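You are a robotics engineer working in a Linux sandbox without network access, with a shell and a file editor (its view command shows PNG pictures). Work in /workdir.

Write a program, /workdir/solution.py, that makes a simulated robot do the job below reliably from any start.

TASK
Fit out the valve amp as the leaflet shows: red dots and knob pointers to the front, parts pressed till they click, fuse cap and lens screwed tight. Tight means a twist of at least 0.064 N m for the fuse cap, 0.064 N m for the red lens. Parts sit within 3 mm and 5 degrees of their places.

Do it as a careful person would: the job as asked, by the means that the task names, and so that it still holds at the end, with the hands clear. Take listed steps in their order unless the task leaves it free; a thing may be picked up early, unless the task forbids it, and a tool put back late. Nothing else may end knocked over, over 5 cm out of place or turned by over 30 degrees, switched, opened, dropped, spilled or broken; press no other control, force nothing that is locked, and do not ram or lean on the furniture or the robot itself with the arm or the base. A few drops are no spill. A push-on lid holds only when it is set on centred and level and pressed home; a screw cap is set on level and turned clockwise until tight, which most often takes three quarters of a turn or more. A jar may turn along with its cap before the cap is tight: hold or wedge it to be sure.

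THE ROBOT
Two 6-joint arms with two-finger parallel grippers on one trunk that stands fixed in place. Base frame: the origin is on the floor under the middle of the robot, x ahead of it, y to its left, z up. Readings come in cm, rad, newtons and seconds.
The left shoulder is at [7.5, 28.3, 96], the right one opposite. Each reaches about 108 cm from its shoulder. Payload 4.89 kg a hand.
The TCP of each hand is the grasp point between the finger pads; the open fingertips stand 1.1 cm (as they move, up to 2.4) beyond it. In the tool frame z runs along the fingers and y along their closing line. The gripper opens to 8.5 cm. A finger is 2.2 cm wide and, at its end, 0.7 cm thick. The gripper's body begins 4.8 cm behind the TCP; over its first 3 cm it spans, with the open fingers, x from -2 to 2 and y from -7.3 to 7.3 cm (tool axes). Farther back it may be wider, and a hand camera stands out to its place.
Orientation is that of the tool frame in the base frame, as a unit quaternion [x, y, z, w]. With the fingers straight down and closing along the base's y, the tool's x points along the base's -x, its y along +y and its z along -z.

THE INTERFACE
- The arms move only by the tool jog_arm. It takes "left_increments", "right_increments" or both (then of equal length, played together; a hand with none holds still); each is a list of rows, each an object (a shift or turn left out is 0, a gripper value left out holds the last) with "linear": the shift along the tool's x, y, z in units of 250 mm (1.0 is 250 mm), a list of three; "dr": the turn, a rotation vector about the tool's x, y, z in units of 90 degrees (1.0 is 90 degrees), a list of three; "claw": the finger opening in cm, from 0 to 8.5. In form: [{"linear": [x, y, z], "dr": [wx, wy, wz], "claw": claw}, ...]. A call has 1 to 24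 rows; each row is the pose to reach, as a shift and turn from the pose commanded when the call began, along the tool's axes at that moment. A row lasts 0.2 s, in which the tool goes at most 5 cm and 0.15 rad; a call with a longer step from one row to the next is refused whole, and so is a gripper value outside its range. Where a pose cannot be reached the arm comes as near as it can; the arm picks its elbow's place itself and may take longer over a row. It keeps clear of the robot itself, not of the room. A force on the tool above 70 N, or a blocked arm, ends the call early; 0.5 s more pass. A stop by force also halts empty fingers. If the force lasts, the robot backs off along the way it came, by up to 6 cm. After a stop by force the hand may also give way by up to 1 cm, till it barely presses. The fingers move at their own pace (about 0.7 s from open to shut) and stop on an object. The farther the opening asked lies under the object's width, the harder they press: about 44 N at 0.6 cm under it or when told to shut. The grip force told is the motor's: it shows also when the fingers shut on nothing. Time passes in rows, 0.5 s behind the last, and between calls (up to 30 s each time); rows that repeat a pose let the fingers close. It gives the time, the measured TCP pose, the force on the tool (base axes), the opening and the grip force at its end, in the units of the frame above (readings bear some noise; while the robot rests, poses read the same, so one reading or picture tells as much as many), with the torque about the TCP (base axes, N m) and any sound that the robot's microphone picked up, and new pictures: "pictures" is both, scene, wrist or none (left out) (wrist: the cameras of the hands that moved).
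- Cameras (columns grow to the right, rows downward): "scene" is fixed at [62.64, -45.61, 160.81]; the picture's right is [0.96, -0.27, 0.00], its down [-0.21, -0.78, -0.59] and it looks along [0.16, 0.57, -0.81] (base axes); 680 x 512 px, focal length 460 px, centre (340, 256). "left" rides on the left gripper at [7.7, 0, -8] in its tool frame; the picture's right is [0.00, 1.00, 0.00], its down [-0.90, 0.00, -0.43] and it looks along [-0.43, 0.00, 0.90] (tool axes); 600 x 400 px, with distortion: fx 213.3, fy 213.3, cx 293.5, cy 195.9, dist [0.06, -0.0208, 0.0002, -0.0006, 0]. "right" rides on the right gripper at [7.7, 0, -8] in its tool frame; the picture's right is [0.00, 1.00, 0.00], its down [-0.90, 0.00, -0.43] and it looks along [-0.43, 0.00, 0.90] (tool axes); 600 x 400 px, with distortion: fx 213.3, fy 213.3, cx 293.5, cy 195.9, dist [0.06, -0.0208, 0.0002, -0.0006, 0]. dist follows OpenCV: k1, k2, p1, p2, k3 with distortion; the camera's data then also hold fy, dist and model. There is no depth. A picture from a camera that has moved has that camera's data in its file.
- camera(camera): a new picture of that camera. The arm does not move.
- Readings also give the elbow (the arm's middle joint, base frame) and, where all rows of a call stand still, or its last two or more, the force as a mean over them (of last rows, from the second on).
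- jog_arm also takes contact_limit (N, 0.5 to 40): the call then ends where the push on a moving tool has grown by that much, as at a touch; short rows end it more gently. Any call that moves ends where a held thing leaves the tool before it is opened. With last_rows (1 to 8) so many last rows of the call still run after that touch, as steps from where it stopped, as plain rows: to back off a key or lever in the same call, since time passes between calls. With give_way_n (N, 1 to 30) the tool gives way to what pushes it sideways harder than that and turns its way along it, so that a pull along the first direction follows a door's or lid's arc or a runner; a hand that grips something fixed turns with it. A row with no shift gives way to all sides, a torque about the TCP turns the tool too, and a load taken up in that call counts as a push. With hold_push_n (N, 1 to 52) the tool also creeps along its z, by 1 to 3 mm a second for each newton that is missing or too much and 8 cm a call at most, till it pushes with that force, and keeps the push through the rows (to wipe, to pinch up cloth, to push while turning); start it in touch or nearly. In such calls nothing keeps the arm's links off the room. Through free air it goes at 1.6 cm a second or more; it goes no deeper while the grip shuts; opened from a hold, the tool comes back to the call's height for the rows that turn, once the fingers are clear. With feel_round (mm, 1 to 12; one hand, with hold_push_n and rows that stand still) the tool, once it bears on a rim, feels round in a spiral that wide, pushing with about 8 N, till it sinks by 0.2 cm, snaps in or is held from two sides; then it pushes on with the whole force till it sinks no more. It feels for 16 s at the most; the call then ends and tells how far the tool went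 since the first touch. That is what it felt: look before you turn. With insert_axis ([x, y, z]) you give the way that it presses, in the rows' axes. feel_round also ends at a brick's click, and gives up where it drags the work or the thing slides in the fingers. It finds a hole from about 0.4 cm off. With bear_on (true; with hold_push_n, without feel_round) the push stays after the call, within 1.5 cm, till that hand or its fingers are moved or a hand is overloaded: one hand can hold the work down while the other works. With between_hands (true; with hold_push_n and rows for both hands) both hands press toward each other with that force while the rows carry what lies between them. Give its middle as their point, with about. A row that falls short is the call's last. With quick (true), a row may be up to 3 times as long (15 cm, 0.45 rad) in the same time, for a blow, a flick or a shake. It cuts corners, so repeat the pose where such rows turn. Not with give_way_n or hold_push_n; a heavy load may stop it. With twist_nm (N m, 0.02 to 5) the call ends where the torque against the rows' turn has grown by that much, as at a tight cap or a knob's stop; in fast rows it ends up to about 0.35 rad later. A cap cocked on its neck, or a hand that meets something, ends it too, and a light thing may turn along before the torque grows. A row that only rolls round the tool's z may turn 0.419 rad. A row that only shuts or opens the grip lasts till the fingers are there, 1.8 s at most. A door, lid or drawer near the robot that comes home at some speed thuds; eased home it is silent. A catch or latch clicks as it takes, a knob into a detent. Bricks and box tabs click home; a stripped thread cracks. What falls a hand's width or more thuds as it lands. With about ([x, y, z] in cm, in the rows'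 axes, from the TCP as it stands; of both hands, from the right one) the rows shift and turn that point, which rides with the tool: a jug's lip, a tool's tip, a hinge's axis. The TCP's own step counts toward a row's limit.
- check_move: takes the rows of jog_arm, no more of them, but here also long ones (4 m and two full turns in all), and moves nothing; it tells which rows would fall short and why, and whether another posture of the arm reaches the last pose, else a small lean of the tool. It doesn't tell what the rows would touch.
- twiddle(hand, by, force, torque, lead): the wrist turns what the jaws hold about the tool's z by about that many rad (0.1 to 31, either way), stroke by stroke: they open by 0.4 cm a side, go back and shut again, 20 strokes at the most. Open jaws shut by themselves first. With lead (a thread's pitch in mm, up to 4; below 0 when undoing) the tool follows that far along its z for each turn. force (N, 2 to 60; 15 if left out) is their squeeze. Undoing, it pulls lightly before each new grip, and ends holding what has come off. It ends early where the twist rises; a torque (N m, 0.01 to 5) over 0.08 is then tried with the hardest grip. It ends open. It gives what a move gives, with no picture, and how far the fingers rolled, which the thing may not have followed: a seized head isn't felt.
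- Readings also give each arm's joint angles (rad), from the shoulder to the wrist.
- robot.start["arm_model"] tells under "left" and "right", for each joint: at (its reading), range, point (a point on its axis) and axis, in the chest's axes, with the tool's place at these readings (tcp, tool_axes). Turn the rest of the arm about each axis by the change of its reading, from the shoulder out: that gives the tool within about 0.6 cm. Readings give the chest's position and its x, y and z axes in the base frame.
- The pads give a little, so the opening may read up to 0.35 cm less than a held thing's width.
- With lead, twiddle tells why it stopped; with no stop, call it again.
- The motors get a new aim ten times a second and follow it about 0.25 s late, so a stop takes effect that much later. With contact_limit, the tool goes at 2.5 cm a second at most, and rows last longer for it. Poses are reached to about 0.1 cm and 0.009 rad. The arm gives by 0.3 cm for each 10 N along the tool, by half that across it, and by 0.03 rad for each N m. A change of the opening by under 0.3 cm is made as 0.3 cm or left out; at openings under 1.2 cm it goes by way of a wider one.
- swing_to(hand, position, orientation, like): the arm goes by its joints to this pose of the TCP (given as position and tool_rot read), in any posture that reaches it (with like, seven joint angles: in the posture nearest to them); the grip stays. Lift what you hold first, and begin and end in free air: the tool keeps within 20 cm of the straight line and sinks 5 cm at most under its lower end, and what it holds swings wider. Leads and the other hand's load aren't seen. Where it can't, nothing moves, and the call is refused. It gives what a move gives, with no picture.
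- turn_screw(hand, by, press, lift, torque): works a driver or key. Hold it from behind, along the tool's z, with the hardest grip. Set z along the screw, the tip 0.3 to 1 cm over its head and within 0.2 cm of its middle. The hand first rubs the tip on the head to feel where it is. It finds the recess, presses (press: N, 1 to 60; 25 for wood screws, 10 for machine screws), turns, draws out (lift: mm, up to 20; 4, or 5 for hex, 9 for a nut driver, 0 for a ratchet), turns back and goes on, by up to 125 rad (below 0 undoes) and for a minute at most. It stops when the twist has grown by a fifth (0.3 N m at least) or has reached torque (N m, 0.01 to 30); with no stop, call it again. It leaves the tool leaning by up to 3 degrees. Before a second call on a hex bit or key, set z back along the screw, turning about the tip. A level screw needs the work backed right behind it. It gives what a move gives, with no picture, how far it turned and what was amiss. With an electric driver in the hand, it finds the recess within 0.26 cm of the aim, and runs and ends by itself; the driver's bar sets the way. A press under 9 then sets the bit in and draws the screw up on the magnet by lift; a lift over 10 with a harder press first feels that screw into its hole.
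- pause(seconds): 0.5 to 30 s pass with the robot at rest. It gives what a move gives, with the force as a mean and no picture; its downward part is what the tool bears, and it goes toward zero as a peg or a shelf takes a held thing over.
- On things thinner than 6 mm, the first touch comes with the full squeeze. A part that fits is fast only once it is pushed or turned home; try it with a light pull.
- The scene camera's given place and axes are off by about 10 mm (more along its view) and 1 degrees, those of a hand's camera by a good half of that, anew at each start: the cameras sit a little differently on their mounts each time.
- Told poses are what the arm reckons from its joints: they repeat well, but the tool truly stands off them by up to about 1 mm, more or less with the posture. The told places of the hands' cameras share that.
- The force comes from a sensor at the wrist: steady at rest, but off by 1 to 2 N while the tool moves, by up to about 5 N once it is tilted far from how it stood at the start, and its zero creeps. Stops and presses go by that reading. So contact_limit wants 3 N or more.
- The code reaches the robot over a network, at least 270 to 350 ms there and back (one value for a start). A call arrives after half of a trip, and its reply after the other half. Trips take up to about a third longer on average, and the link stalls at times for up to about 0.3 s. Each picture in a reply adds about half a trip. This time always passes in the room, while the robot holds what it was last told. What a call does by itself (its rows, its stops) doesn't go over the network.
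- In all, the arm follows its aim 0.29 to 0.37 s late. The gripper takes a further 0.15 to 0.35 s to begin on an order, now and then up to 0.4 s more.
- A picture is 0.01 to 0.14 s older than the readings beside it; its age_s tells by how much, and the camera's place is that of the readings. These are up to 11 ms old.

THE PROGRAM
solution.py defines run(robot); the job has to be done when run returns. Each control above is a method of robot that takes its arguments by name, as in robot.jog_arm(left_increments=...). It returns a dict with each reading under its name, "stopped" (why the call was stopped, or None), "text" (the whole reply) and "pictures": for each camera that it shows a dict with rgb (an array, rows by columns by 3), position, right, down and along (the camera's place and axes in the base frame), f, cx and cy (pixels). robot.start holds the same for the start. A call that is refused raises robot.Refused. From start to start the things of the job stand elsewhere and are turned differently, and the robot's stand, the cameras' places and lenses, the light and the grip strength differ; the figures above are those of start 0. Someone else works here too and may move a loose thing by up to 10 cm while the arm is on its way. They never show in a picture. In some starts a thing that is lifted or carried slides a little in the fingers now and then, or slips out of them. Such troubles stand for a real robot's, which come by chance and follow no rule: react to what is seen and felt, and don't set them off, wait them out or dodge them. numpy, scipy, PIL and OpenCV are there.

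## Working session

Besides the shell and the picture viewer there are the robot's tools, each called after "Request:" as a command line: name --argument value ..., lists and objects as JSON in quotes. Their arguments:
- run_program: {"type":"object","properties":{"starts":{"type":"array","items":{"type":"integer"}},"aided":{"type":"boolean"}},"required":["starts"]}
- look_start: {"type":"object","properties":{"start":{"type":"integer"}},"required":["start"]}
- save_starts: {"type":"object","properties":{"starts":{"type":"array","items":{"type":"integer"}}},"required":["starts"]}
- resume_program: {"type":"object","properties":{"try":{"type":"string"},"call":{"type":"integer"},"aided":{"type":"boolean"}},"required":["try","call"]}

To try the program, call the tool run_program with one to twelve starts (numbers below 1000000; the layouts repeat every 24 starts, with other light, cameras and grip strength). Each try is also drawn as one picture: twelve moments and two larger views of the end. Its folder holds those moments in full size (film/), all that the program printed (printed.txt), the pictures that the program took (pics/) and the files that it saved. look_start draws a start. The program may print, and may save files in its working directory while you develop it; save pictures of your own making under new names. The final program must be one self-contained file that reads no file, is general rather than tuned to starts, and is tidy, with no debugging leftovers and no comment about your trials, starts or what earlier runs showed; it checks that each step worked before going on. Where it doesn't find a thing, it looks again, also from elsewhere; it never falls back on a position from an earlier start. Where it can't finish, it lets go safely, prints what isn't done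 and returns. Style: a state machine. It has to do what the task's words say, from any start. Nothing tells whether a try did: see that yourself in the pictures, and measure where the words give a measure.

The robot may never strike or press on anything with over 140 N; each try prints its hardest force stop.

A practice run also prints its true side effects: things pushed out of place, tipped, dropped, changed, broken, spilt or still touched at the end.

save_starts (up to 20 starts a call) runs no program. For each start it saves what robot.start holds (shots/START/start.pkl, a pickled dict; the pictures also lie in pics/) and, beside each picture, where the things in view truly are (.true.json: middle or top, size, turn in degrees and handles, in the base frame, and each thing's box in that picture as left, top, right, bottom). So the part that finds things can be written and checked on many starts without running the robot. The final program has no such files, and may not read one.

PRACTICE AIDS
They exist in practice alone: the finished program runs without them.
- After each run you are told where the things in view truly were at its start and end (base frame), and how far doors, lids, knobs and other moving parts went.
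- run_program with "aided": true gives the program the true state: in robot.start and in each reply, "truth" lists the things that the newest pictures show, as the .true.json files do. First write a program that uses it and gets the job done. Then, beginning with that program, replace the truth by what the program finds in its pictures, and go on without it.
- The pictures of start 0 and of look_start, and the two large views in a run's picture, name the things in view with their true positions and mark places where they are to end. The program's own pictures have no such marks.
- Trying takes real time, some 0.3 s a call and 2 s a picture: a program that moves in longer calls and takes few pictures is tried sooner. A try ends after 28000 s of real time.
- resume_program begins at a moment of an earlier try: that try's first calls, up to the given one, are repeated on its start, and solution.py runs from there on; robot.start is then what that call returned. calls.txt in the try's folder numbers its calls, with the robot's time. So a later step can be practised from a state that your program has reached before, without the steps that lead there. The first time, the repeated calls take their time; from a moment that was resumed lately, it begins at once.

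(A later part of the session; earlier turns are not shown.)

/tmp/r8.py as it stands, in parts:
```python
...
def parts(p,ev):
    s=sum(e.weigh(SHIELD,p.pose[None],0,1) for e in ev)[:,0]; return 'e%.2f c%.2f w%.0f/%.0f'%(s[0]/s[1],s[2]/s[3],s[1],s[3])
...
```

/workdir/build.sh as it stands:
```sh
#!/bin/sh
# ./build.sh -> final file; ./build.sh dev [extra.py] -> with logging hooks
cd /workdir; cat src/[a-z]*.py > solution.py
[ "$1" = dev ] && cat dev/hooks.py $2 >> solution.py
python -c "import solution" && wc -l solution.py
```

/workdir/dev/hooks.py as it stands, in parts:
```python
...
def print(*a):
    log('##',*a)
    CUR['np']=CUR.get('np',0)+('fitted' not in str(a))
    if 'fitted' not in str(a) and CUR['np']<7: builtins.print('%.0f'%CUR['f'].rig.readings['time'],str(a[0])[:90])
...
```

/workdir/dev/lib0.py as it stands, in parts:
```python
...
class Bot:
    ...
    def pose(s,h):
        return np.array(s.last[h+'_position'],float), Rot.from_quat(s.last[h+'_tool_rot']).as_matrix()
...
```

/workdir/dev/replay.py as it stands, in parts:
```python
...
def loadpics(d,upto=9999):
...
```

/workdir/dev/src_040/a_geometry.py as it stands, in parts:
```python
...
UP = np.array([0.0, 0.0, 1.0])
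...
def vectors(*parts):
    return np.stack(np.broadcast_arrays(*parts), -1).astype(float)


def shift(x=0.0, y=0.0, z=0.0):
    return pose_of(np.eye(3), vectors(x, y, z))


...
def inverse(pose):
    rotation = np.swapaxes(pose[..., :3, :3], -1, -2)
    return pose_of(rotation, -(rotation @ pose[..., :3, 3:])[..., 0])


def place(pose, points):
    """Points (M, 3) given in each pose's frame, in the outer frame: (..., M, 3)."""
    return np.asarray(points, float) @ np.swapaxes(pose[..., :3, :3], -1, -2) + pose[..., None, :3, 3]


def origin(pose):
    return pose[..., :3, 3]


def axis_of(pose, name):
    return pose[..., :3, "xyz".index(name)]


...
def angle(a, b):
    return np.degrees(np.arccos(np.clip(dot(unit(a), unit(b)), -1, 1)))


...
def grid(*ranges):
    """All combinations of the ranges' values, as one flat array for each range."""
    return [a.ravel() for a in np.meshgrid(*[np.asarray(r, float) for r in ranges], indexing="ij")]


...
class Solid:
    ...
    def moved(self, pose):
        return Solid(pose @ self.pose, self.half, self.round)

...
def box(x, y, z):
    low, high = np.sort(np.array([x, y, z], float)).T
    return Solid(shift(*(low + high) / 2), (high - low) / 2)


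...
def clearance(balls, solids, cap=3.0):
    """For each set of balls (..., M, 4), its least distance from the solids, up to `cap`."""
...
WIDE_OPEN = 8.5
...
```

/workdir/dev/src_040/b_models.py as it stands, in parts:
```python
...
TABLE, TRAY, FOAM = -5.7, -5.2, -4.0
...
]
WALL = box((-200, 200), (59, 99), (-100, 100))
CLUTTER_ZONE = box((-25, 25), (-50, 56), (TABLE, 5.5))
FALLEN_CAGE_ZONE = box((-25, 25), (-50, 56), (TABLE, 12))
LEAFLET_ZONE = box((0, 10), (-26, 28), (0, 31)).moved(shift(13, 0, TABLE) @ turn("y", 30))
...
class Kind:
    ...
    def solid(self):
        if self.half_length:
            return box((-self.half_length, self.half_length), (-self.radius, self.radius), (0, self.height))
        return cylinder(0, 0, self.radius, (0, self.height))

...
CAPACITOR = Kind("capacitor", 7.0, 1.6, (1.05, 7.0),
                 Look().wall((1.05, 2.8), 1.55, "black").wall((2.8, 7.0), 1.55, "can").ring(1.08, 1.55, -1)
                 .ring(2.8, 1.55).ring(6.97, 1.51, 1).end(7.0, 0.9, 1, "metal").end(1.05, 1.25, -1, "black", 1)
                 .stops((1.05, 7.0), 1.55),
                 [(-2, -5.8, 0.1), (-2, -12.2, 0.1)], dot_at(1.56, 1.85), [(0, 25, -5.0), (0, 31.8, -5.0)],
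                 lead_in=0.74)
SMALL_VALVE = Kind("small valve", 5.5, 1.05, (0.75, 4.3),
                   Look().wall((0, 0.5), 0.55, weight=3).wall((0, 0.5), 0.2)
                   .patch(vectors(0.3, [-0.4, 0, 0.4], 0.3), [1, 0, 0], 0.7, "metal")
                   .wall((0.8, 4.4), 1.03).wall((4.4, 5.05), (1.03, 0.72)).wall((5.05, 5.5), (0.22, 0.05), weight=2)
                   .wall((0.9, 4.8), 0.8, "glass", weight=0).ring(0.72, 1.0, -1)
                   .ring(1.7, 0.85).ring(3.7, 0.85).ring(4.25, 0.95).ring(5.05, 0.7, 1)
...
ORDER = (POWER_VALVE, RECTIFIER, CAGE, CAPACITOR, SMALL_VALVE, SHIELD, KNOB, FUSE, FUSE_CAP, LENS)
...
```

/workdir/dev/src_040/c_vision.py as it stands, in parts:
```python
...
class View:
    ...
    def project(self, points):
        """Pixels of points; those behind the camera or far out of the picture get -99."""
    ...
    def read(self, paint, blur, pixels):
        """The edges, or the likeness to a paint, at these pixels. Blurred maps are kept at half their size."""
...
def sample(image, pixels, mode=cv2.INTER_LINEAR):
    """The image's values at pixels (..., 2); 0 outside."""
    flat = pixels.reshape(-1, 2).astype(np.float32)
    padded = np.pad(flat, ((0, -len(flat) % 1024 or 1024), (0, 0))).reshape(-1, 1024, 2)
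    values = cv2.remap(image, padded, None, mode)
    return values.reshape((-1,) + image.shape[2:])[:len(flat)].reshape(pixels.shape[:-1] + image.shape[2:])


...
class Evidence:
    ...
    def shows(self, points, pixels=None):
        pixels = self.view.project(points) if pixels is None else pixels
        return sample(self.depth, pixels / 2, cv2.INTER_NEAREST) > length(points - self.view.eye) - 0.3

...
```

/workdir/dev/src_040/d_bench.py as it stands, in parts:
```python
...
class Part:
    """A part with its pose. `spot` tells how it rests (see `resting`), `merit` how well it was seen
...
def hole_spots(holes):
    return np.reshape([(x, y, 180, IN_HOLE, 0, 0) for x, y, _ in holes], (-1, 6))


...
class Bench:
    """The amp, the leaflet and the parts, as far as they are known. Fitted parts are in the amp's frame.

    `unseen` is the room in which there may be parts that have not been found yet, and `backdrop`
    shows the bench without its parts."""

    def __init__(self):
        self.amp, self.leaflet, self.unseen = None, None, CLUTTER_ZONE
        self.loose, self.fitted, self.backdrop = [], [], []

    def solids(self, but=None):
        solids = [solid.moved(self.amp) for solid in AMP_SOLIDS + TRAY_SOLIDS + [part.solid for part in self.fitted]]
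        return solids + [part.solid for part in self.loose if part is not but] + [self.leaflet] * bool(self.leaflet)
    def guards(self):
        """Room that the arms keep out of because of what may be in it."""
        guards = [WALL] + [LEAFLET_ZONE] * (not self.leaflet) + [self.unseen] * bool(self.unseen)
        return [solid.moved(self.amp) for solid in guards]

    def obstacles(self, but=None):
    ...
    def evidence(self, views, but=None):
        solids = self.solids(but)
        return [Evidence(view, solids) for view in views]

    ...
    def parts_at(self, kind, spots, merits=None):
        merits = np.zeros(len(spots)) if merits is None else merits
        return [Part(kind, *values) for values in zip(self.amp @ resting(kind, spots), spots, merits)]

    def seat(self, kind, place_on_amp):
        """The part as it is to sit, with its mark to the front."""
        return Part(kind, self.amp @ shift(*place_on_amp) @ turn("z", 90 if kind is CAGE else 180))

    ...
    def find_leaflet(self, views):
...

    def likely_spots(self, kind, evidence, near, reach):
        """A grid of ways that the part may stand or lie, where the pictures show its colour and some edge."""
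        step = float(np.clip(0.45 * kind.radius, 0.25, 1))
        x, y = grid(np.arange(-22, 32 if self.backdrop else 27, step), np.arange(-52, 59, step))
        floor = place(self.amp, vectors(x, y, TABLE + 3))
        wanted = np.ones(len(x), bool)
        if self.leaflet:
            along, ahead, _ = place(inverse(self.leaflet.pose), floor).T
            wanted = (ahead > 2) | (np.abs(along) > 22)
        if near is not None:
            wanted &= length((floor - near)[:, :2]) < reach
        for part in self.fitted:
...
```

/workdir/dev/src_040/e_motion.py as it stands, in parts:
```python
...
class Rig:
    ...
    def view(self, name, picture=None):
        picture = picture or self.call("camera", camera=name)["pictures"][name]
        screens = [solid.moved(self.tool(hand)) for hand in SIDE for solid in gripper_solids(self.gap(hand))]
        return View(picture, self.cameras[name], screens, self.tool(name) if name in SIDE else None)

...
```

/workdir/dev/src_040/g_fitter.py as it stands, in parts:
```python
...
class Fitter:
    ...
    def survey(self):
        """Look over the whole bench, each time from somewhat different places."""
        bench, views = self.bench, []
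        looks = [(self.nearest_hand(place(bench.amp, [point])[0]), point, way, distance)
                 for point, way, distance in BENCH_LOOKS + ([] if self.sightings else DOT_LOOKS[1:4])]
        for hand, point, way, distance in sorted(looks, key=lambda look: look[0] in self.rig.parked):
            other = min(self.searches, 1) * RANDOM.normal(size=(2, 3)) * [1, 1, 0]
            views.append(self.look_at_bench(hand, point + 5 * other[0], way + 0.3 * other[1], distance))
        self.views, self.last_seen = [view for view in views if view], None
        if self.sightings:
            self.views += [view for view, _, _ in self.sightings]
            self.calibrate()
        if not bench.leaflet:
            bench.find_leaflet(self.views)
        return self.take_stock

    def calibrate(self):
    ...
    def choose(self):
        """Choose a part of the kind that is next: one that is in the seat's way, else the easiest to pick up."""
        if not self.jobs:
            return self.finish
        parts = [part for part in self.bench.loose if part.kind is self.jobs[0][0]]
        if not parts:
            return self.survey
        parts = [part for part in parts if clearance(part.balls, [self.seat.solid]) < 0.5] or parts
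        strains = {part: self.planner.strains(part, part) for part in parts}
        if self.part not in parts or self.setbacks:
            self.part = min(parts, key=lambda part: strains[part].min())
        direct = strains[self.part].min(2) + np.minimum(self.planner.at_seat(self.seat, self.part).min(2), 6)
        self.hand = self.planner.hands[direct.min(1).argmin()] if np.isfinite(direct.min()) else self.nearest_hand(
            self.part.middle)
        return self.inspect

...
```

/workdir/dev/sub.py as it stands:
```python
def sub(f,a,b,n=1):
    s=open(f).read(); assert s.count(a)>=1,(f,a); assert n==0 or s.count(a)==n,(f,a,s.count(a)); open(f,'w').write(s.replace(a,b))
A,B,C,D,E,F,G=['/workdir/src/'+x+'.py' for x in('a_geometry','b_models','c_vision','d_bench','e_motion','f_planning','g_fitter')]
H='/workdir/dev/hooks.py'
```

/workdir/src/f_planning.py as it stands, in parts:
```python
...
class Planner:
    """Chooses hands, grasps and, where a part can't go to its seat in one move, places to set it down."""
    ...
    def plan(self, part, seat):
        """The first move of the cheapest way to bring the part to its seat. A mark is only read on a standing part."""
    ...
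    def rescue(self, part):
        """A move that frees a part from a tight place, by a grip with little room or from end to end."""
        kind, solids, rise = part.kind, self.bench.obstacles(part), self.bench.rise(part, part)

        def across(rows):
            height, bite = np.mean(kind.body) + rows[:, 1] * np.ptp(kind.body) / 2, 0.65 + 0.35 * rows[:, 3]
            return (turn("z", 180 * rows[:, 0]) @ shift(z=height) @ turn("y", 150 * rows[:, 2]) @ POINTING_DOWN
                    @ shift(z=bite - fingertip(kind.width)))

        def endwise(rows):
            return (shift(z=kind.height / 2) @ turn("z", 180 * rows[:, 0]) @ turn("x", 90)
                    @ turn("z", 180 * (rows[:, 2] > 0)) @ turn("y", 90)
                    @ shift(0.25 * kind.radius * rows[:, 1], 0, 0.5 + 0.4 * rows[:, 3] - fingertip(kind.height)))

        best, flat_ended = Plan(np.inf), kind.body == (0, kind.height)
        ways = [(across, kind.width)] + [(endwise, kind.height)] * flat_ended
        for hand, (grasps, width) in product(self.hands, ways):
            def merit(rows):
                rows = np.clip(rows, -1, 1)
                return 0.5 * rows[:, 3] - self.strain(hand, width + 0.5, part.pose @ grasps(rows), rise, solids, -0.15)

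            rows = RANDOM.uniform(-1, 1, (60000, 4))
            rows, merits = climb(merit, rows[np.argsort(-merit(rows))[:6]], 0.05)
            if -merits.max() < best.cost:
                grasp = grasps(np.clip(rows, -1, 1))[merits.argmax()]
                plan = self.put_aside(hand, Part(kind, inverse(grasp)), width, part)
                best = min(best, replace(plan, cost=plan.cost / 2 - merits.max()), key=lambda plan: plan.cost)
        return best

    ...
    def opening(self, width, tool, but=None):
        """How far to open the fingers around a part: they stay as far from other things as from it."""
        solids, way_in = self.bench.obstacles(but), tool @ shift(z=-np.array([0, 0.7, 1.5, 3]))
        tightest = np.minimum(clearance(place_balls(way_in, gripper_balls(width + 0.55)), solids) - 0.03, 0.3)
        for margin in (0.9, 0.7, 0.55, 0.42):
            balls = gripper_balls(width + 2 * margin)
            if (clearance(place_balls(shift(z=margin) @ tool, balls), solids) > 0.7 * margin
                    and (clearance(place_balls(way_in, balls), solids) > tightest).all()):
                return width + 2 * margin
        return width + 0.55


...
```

```bash
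cd /workdir && export OMP_NUM_THREADS=1 && cp -r src dev/src_041 && grep -n "class Evidence" -A22 src/c_vision.py | cut -d- -f2- && python - <<'E'
exec(open('dev/sub.py').read())
sub(B,"WALL = box((-200, 200), (59, 99), (-100, 100))\n","WALL, NEAREST_WALL = box((-200, 200), (0, 40), (-100, 100)), 59\n")
sub(D,'''    `unseen` is the room in which there may be parts that have not been found yet, and `backdrop`
    shows the bench without its parts."""''','''    `wall` is how far to the amp's left the side wall is, `unseen` the room in which there may be parts
    that have not been found yet, and `backdrop` shows the bench without its parts."""''')
sub(D,"self.amp, self.leaflet, self.unseen = None, None, CLUTTER_ZONE","self.amp, self.leaflet, self.wall, self.unseen = None, None, NEAREST_WALL, CLUTTER_ZONE")
sub(D,"""        guards = [WALL] + [LEAFLET_ZONE] * (not self.leaflet) + [self.unseen] * bool(self.unseen)
        return [solid.moved(self.amp) for solid in guards]
""","""        zones = [LEAFLET_ZONE] * (not self.leaflet) + [self.unseen] * bool(self.unseen)
        return [solid.moved(self.amp) for solid in [WALL.moved(shift(y=self.wall)), *zones]]
""")
sub(D,"""    def likely_spots(self""",'''    def find_wall(self, views):
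        """Find the side wall by where the bench's reddish wood ends."""
        along, across = np.arange(-14.0, 25), np.arange(NEAREST_WALL, NEAREST_WALL + 20, 0.25)
        points = place(self.amp, vectors(*grid(along, across), TABLE))
        steps, seen = 0, 10
        for one in self.evidence(views):
            redness = sample(one.view.tones, one.view.project(points))[:, 1].reshape(len(along), -1)
            shown = one.shows(points).reshape(len(along), -1)
            both = shown[:, :-4] * shown[:, 4:]
            steps += (np.clip(redness[:, :-4] - redness[:, 4:], -0.3, 0.3) * both).sum(0)
            seen += both.sum(0)
        self.dbg = steps / seen
        if np.max(steps / seen) > 0.08:
            self.wall = across[np.argmax(steps / seen)]

    def likely_spots(self''')
sub(D,"np.arange(-52, 59, step))","np.arange(-52, self.wall, step))")
sub(G,"""        if not bench.leaflet:
            bench.find_leaflet(self.views)
""","""        if not bench.leaflet:
            bench.find_leaflet(self.views)
            bench.find_wall(self.views)
""")
E
./build.sh; cat > dev/wall.py <<'E'
exec(open('/workdir/dev/replay.py').read())
from multiprocessing import Pool
def job(d):
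    b,V=loadpics(d,68); W=list(V.values())[:16]; b.find_wall(W); s=b.dbg; i=s.argmax(); o=np.delete(s,np.arange(max(i-5,0),min(i+6,len(s))))
    return '%s amp %s wall %.2f base %.1f peak %.2f other %.2f'%(d[-3:],origin(b.amp)[:2].round(1),b.wall,place(b.amp,[(0,b.wall,0)])[0,1],s.max(),o.max())
R=[f.split('/')[1] for f in sorted(glob.glob('runs/037_*')+glob.glob('runs/04[01]_*'))]
with Pool(2) as p:
    for r in p.imap(job,R): print(r,flush=True)
E
time timeout 200 python dev/wall.py
```

```text
255:class Evidence:
    """A view's edges and colours, for judging where a part may be among the known solids."""

    def __init__(self, view, solids):
        self.view, self.depth = view, view.depth_of(solids)

    def shows(self, points, pixels=None):
        pixels = self.view.project(points) if pixels is None else pixels
        return sample(self.depth, pixels / 2, cv2.INTER_NEAREST) > length(points - self.view.eye) - 0.3

    def weigh(self, kind, poses, blur, stride):
        """For each pose: the edge evidence and its weight, the colour evidence and its weight."""
        view = self.view
        points, stretch, facing, paints = kind.samples(poses, view.eye, stride)
        pixels = view.project(points)
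        seen = facing & self.shows(points, pixels)
        sums = np.zeros((4, len(poses)), np.float32)
        for paint in set(paints):
            these = paints == paint
            found = view.read("edge" if paint in EDGES else paint, blur, pixels[:, these])
            if paint in EDGES:
                x, y = np.moveaxis(view.project(points[:, these] + 0.1 * stretch[:, these]) - pixels[:, these], -1, 0)
                square = x * x + y * y + 1e-9
2438 solution.py
188 amp [76.5  8.5] wall 65.00 base 73.5 peak 0.17 other 0.01
189 amp [81.5 18.5] wall 65.00 base 83.5 peak 0.16 other 0.00
190 amp [76.5  8.5] wall 64.75 base 73.2 peak 0.18 other 0.00
191 amp [81.5 13.5] wall 65.00 base 78.5 peak 0.17 other 0.00
192 amp [81.4  8.5] wall 65.00 base 73.5 peak 0.17 other 0.00
193 amp [81.5 13.5] wall 65.00 base 78.5 peak 0.16 other 0.01
194 amp [76.5  8.5] wall 65.00 base 73.5 peak 0.18 other 0.00
203 amp [76.5 18.5] wall 65.00 base 83.5 peak 0.18 other 0.00
196 amp [76.5  8.5] wall 65.00 base 73.5 peak 0.18 other 0.00
197 amp [76.5 18.5] wall 65.00 base 83.5 peak 0.18 other 0.00
198 amp [76.4  8.5] wall 64.75 base 73.2 peak 0.18 other 0.00
199 amp [76.4  3.5] wall 65.00 base 68.5 peak 0.18 other 0.00
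200 amp [81.5 13.5] wall 65.00 base 78.5 peak 0.17 other 0.01
201 amp [76.5 13.4] wall 64.75 base 78.1 peak 0.17 other 0.00
202 amp [76.5  8.5] wall 65.00 base 73.5 peak 0.17 other 0.00
217 amp [81.5 13.4] wall 64.75 base 78.2 peak 0.16 other 0.00
204 amp [76.5  8.5] wall 65.00 base 73.5 peak 0.18 other 0.00
205 amp [81.5  8.5] wall 65.00 base 73.5 peak 0.17 other 0.00
206 amp [81.5  8.5] wall 64.75 base 73.2 peak 0.17 other 0.00
207 amp [76.5  8.4] wall 65.00 base 73.4 peak 0.18 other 0.00
208 amp [ 56.6 -51.6] wall 65.00 base -5.7 peak 0.18 other 0.00
209 amp [86.5 13.4] wall 65.00 base 78.4 peak 0.15 other 0.01
210 amp [76.5  8.5] wall 65.00 base 73.5 peak 0.18 other 0.00
211 amp [86.5 13.5] wall 65.00 base 78.5 peak 0.17 other 0.00
real	0m49.576s
user	1m35.239s
sys	0m1.215s
```

```bash
cd /workdir && export OMP_NUM_THREADS=1 && python - <<'E'
exec(open('dev/sub.py').read())
sub(D,"        self.dbg = steps / seen\n","")
sub(D,'''    `wall` is how far to the amp's left the side wall is, `unseen` the room in which there may be parts
    that have not been found yet, and `backdrop` shows the bench without its parts."""''','''    `wall` is how far to the amp's left the side wall is, and `left_limit` how far the arms may go that way.
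    `unseen` is the room in which there may be parts that have not been found yet, and `backdrop`
    shows the bench without its parts."""''')
sub(D,"        self.amp, self.leaflet, self.wall, self.unseen = None, None, NEAREST_WALL, CLUTTER_ZONE\n","        self.amp, self.leaflet, self.unseen = None, None, CLUTTER_ZONE\n        self.wall = self.left_limit = NEAREST_WALL\n")
sub(D,"WALL.moved(shift(y=self.wall))","WALL.moved(shift(y=self.left_limit))")
sub(D,"""    def likely_spots(self""",'''    def mind_wall(self):
        """Keep the arms well off the wall, unless a part has rolled close to it."""
        close = any(place(inverse(self.amp), [part.middle])[0, 1] > NEAREST_WALL - 8 for part in self.loose)
        self.left_limit = self.wall if close else NEAREST_WALL

    def likely_spots(self''')
sub(G,"""        parts = [part for part in parts if clearance(part.balls, [self.seat.solid]) < 0.5] or parts
""","""        self.bench.mind_wall()
        parts = [part for part in parts if clearance(part.balls, [self.seat.solid]) < 0.5] or parts
""")
E
./build.sh; cat > dev/wall2.py <<'E'
exec(open('/workdir/dev/replay.py').read())
from multiprocessing import Pool
def job(a):
    d,spots=a
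    b,V=loadpics(d,68); W=list(V.values())[:16]; b.find_leaflet(W); b.find_wall(W); b.unseen=None; pl=Planner(b); kind=CAPACITOR; lines=[]
    b.fitted=[Part(k,inverse(b.amp)@b.seat(k,s).pose) for k in ORDER[:3] for s in k.seats]
    b.loose=b.parts_at(SMALL_VALVE,hole_spots(SMALL_VALVE.holes))
    for spot in spots:
        p=b.parts_at(kind,np.array([spot+[1,0,0]],float))[0]; out=[]
        for _ in range(3):
            b.loose.append(p); b.mind_wall(); P=pl.plan(p,b.seat(kind,kind.seats[-1]))
            if np.isinf(P.cost): P=pl.rescue(p); out.append('RESCUE')
            b.loose.remove(p)
            if np.isinf(P.cost): out.append('inf'); break
            t=p.pose@P.grasp; p=P.target; out.append('%.1f w%.1f lean%.0f %s'%(P.cost,P.width,angle(axis_of(t,'z'),-UP),p.spot[:4].astype(int).tolist()))
            break
        lines.append(f'{d[-3:]} {spot} | '+' | '.join(out))
    return '\n'.join(lines)
S=eval(sys.argv[1])
with Pool(2) as p:
    for r in p.imap(job,[('041_start209',S),('040_start199',S)]): print(r,flush=True)
E
time timeout 200 python dev/wall2.py "[[-13,59,190],[0,61.5,10],[0,63.8,0],[5,63.8,180],[0,62.3,40],[0,61.5,260]]"
```

```text
2445 solution.py
209 [-13, 59, 190] | 14.9 w3.2 lean47 [0, 25, 180, 3]
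209 [0, 61.5, 10] | 27.3 w3.2 lean30 [0, 29, 90, 1]
209 [0, 63.8, 0] | RESCUE | inf
209 [5, 63.8, 180] | RESCUE | inf
209 [0, 62.3, 40] | 21.6 w3.2 lean45 [0, 29, 270, 1]
209 [0, 61.5, 260] | 11.1 w3.2 lean45 [0, 31, 180, 3]
199 [-13, 59, 190] | 14.6 w3.2 lean47 [0, 25, 180, 3]
199 [0, 61.5, 10] | 26.9 w3.2 lean30 [0, 29, 90, 1]
199 [0, 63.8, 0] | RESCUE | inf
199 [5, 63.8, 180] | RESCUE | inf
199 [0, 62.3, 40] | 24.1 w3.2 lean33 [0, 29, 270, 1]
199 [0, 61.5, 260] | 10.7 w3.2 lean45 [0, 25, 180, 3]
real	0m20.787s
user	0m35.791s
sys	0m0.343s
```

```bash
cd /workdir && export OMP_NUM_THREADS=1 && python - <<'E'
exec(open('dev/sub.py').read())
sub(D,"self.wall = across[np.argmax(steps / seen)]","self.wall = across[np.argmax(steps / seen) + 1]")
sub(F,"""        ways = [(across, kind.width)] + [(endwise, kind.height)] * flat_ended
        for hand, (grasps, width) in product(self.hands, ways):
            def merit(rows):
""","""        ways = [(across, kind.width)] + [(endwise, kind.height)] * (flat_ended or kind is CAPACITOR)
        for (grasps, width), hand in product(ways, self.hands):
            if grasps is endwise and not flat_ended and np.isfinite(best.cost):
                break

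            def merit(rows):
""")
sub(F,"                return width + 2 * margin\n","                return min(width + 2 * margin, WIDE_OPEN)\n")
E
./build.sh; grep -n "WIDE_OPEN =\|WIDE_OPEN," src/a_geometry.py; time timeout 200 python dev/wall2.py "[[-13,59,190],[0,63.8,0],[5,64.3,180],[-8,63,10]]"; cat dev/mock.py | head -30; sed -n '/^2[0-9][0-9] /p' runs/041_start209/calls.txt | sed -n '25,45p'
```

```text
2448 solution.py
194:WIDE_OPEN = 8.5
209 [-13, 59, 190] | 14.9 w3.2 lean47 [0, 25, 180, 3]
209 [0, 63.8, 0] | RESCUE | 4.9 w7.0 lean33 [0, 29, 270, 1]
209 [5, 64.3, 180] | RESCUE | 5.9 w7.0 lean34 [0, 29, 90, 1]
209 [-8, 63, 10] | RESCUE | 6.4 w3.2 lean30 [1, 25, 0, 1]
199 [-13, 59, 190] | 14.6 w3.2 lean47 [0, 25, 180, 3]
199 [0, 63.8, 0] | RESCUE | 5.2 w7.0 lean36 [1, 34, 0, 1]
199 [5, 64.3, 180] | RESCUE | 5.9 w7.0 lean37 [0, 29, 90, 1]
199 [-8, 63, 10] | RESCUE | 6.3 w3.2 lean31 [1, 34, 0, 1]
import sys,os,pickle,numpy as np
sys.path.insert(0,'/workdir'); os.makedirs('/tmp/mock',exist_ok=True); os.chdir('/tmp/mock')
import solution as S
from solution import *
s=int(sys.argv[1]); D=pickle.load(open(f'/workdir/runs/012_start{s}/survey.pkl','rb'))['data']
class R:
    class Refused(Exception): pass
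    def __init__(r):
        r.start=pickle.load(open(f'/workdir/shots/{s}/start.pkl','rb')); r.x={k:v for k,v in r.start.items() if k!='pictures'}; r.n=0
    def tool(r,h): return pose_of(Rotation.from_quat(r.x[h+'_tool_rot']).as_matrix(),r.x[h+'_position'])
    def camera(r,camera):
        T=r.tool(camera); d=min([d for d in D if d['name']==camera],key=lambda d:length(origin(d['tools'][camera])-origin(T))+.05*angle(axis_of(T,'x'),axis_of(d['tools'][camera],'x')))
        return dict(pictures={camera:d['picture']},truth=d['truth'])
    def jog_arm(r,**k):
        h='left' if 'left_increments' in k else 'right'; rows=k[h+'_increments']; assert 0<len(rows)<=24
        P=[np.eye(4)]+[pose_of(spin(np.array(w.get('dr',[0,0,0]))*np.pi/2)[:3,:3],25*np.array(w.get('linear',[0,0,0]))) for w in rows]
        for a,b in zip(P,P[1:]): assert length(origin(a)-origin(b))<=5 and Rotation.from_matrix((inverse(a)@b)[:3,:3]).magnitude()<=.15
        T=r.tool(h)@P[-1]; r.x[h+'_position']=origin(T); r.x[h+'_tool_rot']=Rotation.from_matrix(T[:3,:3]).as_quat(); r.x['time']+=.2*len(rows)+.9
        f=S.CUR['f']
        if 'claw' in rows[-1]: r.x[h+'_finger_gap']=max(rows[-1]['claw'],f.plan.width if f.plan and len(rows)==1 else 0)
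        tight=False
        if 'twist_nm' in k: r.n+=1; tight=r.n%3==0
        r.x[h+'_moment']=[0,0,.1*tight]
        return dict(r.x,stopped='twist' if tight else None,text='',heard='snap' if 'feel_round' in k else None)
ex=Fitter.examine; Fitter.examine=lambda f,h,p:[f.rig.look(h,p.middle,UP,18)]
def rm(f,h,p,v): p.marked=True; p.pose=aimed(origin(p.pose),axis_of(p.pose,'z'),[-1,0,0])
Fitter.read_mark=rm; sh=Fitter.see_held; Fitter.see_held=lambda f,v,m:(f.rig.held[f.hand].pose.copy(),sh(f,v,m),True)[2] if not f.bench.fitted else True
S.FAINT=.17; j=S.judge; S.judge=lambda *a:np.maximum(j(*a),.09 if len(a[1])==1 else -9)
S.run(R())
224 444.9 s jog_arm
225 446.0 s jog_arm
226 446.3 s camera
227 448.9 s jog_arm
228 450.0 s jog_arm
229 450.3 s camera
230 453.6 s jog_arm
231 454.8 s jog_arm
232 455.1 s camera
233 459.9 s jog_arm
234 461.0 s jog_arm
235 461.3 s camera
236 463.4 s jog_arm
237 464.6 s jog_arm
238 464.9 s camera
239 467.0 s jog_arm
240 468.2 s jog_arm
241 468.5 s camera
242 470.6 s jog_arm
243 471.7 s jog_arm
244 472.0 s camera
real	0m13.710s
user	0m25.177s
sys	0m0.307s
```

```bash
cd /workdir && grep -B4 -A3 -i "call.*force\|call.*70 N\|call.*limit of\|call.*overload" runs/035_start175/log.txt runs/039_start31/log.txt runs/03[34]_start175/log.txt 2>/dev/null | cut -c1-230 | head -40; grep -v "jog_arm$\|camera$\|pause$" runs/041_start205/calls.txt runs/041_start209/calls.txt runs/040_start198/calls.txt | head
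```

```text
runs/035_start175/log.txt- 178   exam l 2 power valve [  7.  35. 180.   3.   0.   0.] m0.43 
runs/035_start175/log.txt- 178   mark 2 
runs/035_start175/log.txt- 178   plan 1.3 left tilt0 lean0 tip5.2 w 2.9 -> None
runs/035_start175/log.txt- 204   held mark [0.41 0.44] 
runs/035_start175/log.txt: 211    call 4.5 F [ 0.  -0.5  0.2] M0.010 gap 2.89 over0.09  the force on the tool change
runs/035_start175/log.txt- 212   held mark [0.1  0.52] 
runs/035_start175/log.txt- 222    press 5@0.08 13@0.06 18@0.05 24@-0.02 0@-0.01 click
runs/035_start175/log.txt- 226 ## power valve fitted
runs/035_start175/log.txt- 235   exam l 2 power valve [  7.   28.5 180.    3.    0.    0. ] m0.41 
runs/035_start175/log.txt- 235   mark 2 
runs/035_start175/log.txt- 235   plan 1.4 left tilt0 lean0 tip5.2 w 2.9 -> None
runs/035_start175/log.txt- 258   held mark [-0.48  0.43] 
runs/035_start175/log.txt: 265    call 4.5 F [ 0.9 -0.2  1.3] M0.020 gap 2.89 over0.12  the force on the tool change
runs/035_start175/log.txt- 267   held mark [-0.58  0.42] 
runs/035_start175/log.txt- 277    press 6@0.11 13@0.10 18@0.09 23@-0.01 0@-0.01 click
runs/035_start175/log.txt- 281 ## power valve fitted
runs/035_start175/log.txt- 291   exam l 2 rectifier [  7.  22. 180.   3.   0.   0.] m0.40 
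runs/035_start175/log.txt- 291   mark 2 
runs/035_start175/log.txt- 291   plan 1.6 left tilt0 lean0 tip5.2 w 3.56 -> None
runs/035_start175/log.txt- 312   held mark [-1.03  0.51] 
runs/035_start175/log.txt: 319    call 4.5 F [ 0.1 -0.3  1.5] M0.010 gap 3.51 over0.22  the force on the tool change
runs/035_start175/log.txt- 320   held mark [-0.17  0.48] 
runs/035_start175/log.txt- 331    press 6@0.21 13@0.20 18@0.21 23@0.07 1@0.07 click
runs/035_start175/log.txt- 335 ## rectifier fitted
runs/035_start175/log.txt- 348   exam r 2 cage [ -0.  -36.    0.1   0.   -0.    0. ] m0.47 
runs/035_start175/log.txt- 348   plan 2.9 right tilt15 lean15 tip6.1 w 5.2 -> None
runs/035_start175/log.txt- 370   held 
runs/035_start175/log.txt: 381    call 4.5 F [ 0.7  0.1 -1.3] M0.040 gap 5.21 over0.17  the force on the tool change
runs/035_start175/log.txt- 392    press 3@0.10 7@0.10 14@0.10 18@0.08 25@0.00 -1@-0.01 click
runs/035_start175/log.txt- 396 ## cage fitted
runs/035_start175/log.txt- 416   exam l 3 capacitor [ -6.9  24.6 176.7   1.   -0.    3.7] m0.34 
runs/035_start175/log.txt- 416   plan 12.3 left tilt53 lean37 tip6.4 w 3.2 -> [  0.   31.8 180.    3.    0.    0. ]
runs/035_start175/log.txt- 449   held 
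runs/035_start175/log.txt: 456    call 4.5 F [-1.5  0.9 -1.4] M-0.210 gap 3.13 over-0.05  the force on the tool change
runs/035_start175/log.txt- 473   exam l 2 capacitor [  0.   31.7 180.    3.   -0.    0. ] m0.34 
runs/035_start175/log.txt- 496   mark 6 
runs/035_start175/log.txt- 496   plan 1.9 left tilt0 lean0 tip2.6 w 3.2 -> None
runs/035_start175/log.txt- 522   held mark [-1.79  0.87] 
runs/035_start175/log.txt: 529    call 4.5 F [ 0.4  0.  -0.3] M0.020 gap 3.16 over0.76  the force on the tool change
runs/035_start175/log.txt- 537    press 5@0.73 9@0.65 9@0.64 0@0.64 
```

```bash
cd /workdir && for f in runs/035_start175/log.txt runs/039_start31/log.txt; do grep -n "call" $f | grep -v "force on the tool change\|torque\|twist" | cut -c1-150 | head -5; done; grep -h " press " runs/03[0-9]_*/log.txt | python -c "
import sys,re,numpy as np
L=[l for l in sys.stdin]
for l in L:
    F=[int(x) for x in re.findall(r'(-?\d+)@',l)]
    if F and max(F)>=47: print(l[:170].rstrip())
" | tail -14
```

```text
52: 576    call F [-0.3  1.1  3.8] M0.020 gap 0.0  snap the force on the tool passed
99:1012    call 8 4 F [-0.7  1.4 -0.4] M-0.190 gap 2.0 over-0.02  it sank and bears again, or  : [0.05, -0.02, -0.61]
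47: 666    call 8 4 F [-4.  -6.6  5.4] M0.100 gap 1.99 over0.47  None  [-0.07, -0.02, -0.04]
57: 765    call 4.5 F [ 0.3 -0.7  0.6] M0.000 gap 0.0   the force on the tool passed
73: 960    call 8 4 F [ 5.  -2.9  3.2] M0.140 gap 1.99 over0.10  None  [-0.14, -0.06, -0.12]
 375    press 5@0.07 11@0.06 16@0.07 23@0.06 29@0.06 34@-0.07 38@-0.15 46@-0.16 48@-0.34 -1@-0.34 click
 381    press 6@0.13 10@0.13 16@0.13 22@0.11 28@0.08 33@0.04 40@0.01 46@-0.01 51@-0.15 0@-0.14 click
 401    press 5@0.02 12@0.02 16@0.03 22@-0.01 30@-0.02 35@-0.03 39@-0.15 45@-0.17 50@-0.30 2@-0.30 click
 941    press 7@-0.01 12@-0.01 19@-0.02 23@-0.03 29@-0.04 32@-0.18 39@-0.19 43@-0.19 50@-0.19 54@-0.19 1@-0.20
 450    press 5@0.08 11@0.04 16@0.03 23@0.04 26@-0.09 30@-0.24 38@-0.23 43@-0.26 49@-0.39 53@-0.42 1@-0.30
 688    press 6@87.74 14@87.73 20@87.72 27@87.71 33@87.70 39@87.69 46@87.68 51@87.68 57@87.67 4@87.74
 817    press 6@87.79 13@87.78 19@87.76 26@87.75 31@87.73 37@87.71 43@87.71 48@87.70 54@87.67 58@87.67 2@87.72
 683    press 6@87.66 12@87.64 18@87.62 24@87.61 29@87.59 37@87.57 42@87.55 47@87.53 54@87.49 56@87.48 24@85.57 5@85.60
 649    press 8@-0.08 14@-0.08 20@-0.08 28@-0.08 34@-0.08 41@-0.08 47@-0.09 48@-0.32 0@-0.31
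 684    press 9@87.84 15@87.83 22@87.82 27@87.81 34@87.81 39@87.79 44@87.78 51@87.75 54@87.74 58@87.73 2@87.79
 788    press 4@87.72 10@87.70 18@87.68 23@87.66 28@87.64 36@87.62 40@87.57 46@87.55 52@87.54 58@87.50 5@87.64
```

```bash
cd /workdir && ./build.sh && awk 'length>120' solution.py | wc -l && cp solution.py dev/final_042.py && cp -r src dev/src_042 && diff dev/final_041.py solution.py | grep '^[<>]' | cut -c1-125
```

```text
2448 solution.py
0
< WALL = box((-200, 200), (59, 99), (-100, 100))
> WALL, NEAREST_WALL = box((-200, 200), (0, 40), (-100, 100)), 59
>     `wall` is how far to the amp's left the side wall is, and `left_limit` how far the arms may go that way.
>         self.wall = self.left_limit = NEAREST_WALL
<         guards = [WALL] + [LEAFLET_ZONE] * (not self.leaflet) + [self.unseen] * bool(self.unseen)
<         return [solid.moved(self.amp) for solid in guards]
>         zones = [LEAFLET_ZONE] * (not self.leaflet) + [self.unseen] * bool(self.unseen)
>         return [solid.moved(self.amp) for solid in [WALL.moved(shift(y=self.left_limit)), *zones]]
>     def find_wall(self, views):
>         """Find the side wall by where the bench's reddish wood ends."""
>         along, across = np.arange(-14.0, 25), np.arange(NEAREST_WALL, NEAREST_WALL + 20, 0.25)
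>         points = place(self.amp, vectors(*grid(along, across), TABLE))
>         steps, seen = 0, 10
>         for one in self.evidence(views):
>             redness = sample(one.view.tones, one.view.project(points))[:, 1].reshape(len(along), -1)
>             shown = one.shows(points).reshape(len(along), -1)
>             both = shown[:, :-4] * shown[:, 4:]
>             steps += (np.clip(redness[:, :-4] - redness[:, 4:], -0.3, 0.3) * both).sum(0)
>             seen += both.sum(0)
>         if np.max(steps / seen) > 0.08:
>             self.wall = across[np.argmax(steps / seen) + 1]
> 
>     def mind_wall(self):
>         """Keep the arms well off the wall, unless a part has rolled close to it."""
>         close = any(place(inverse(self.amp), [part.middle])[0, 1] > NEAREST_WALL - 8 for part in self.loose)
>         self.left_limit = self.wall if close else NEAREST_WALL
> 
<         x, y = grid(np.arange(-22, 32 if self.backdrop else 27, step), np.arange(-52, 59, step))
>         x, y = grid(np.arange(-22, 32 if self.backdrop else 27, step), np.arange(-52, self.wall, step))
<         ways = [(across, kind.width)] + [(endwise, kind.height)] * flat_ended
<         for hand, (grasps, width) in product(self.hands, ways):
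>         ways = [(across, kind.width)] + [(endwise, kind.height)] * (flat_ended or kind is CAPACITOR)
>         for (grasps, width), hand in product(ways, self.hands):
>             if grasps is endwise and not flat_ended and np.isfinite(best.cost):
>                 break
> 
<                 return width + 2 * margin
>                 return min(width + 2 * margin, WIDE_OPEN)
>             bench.find_wall(self.views)
>         self.bench.mind_wall()
```

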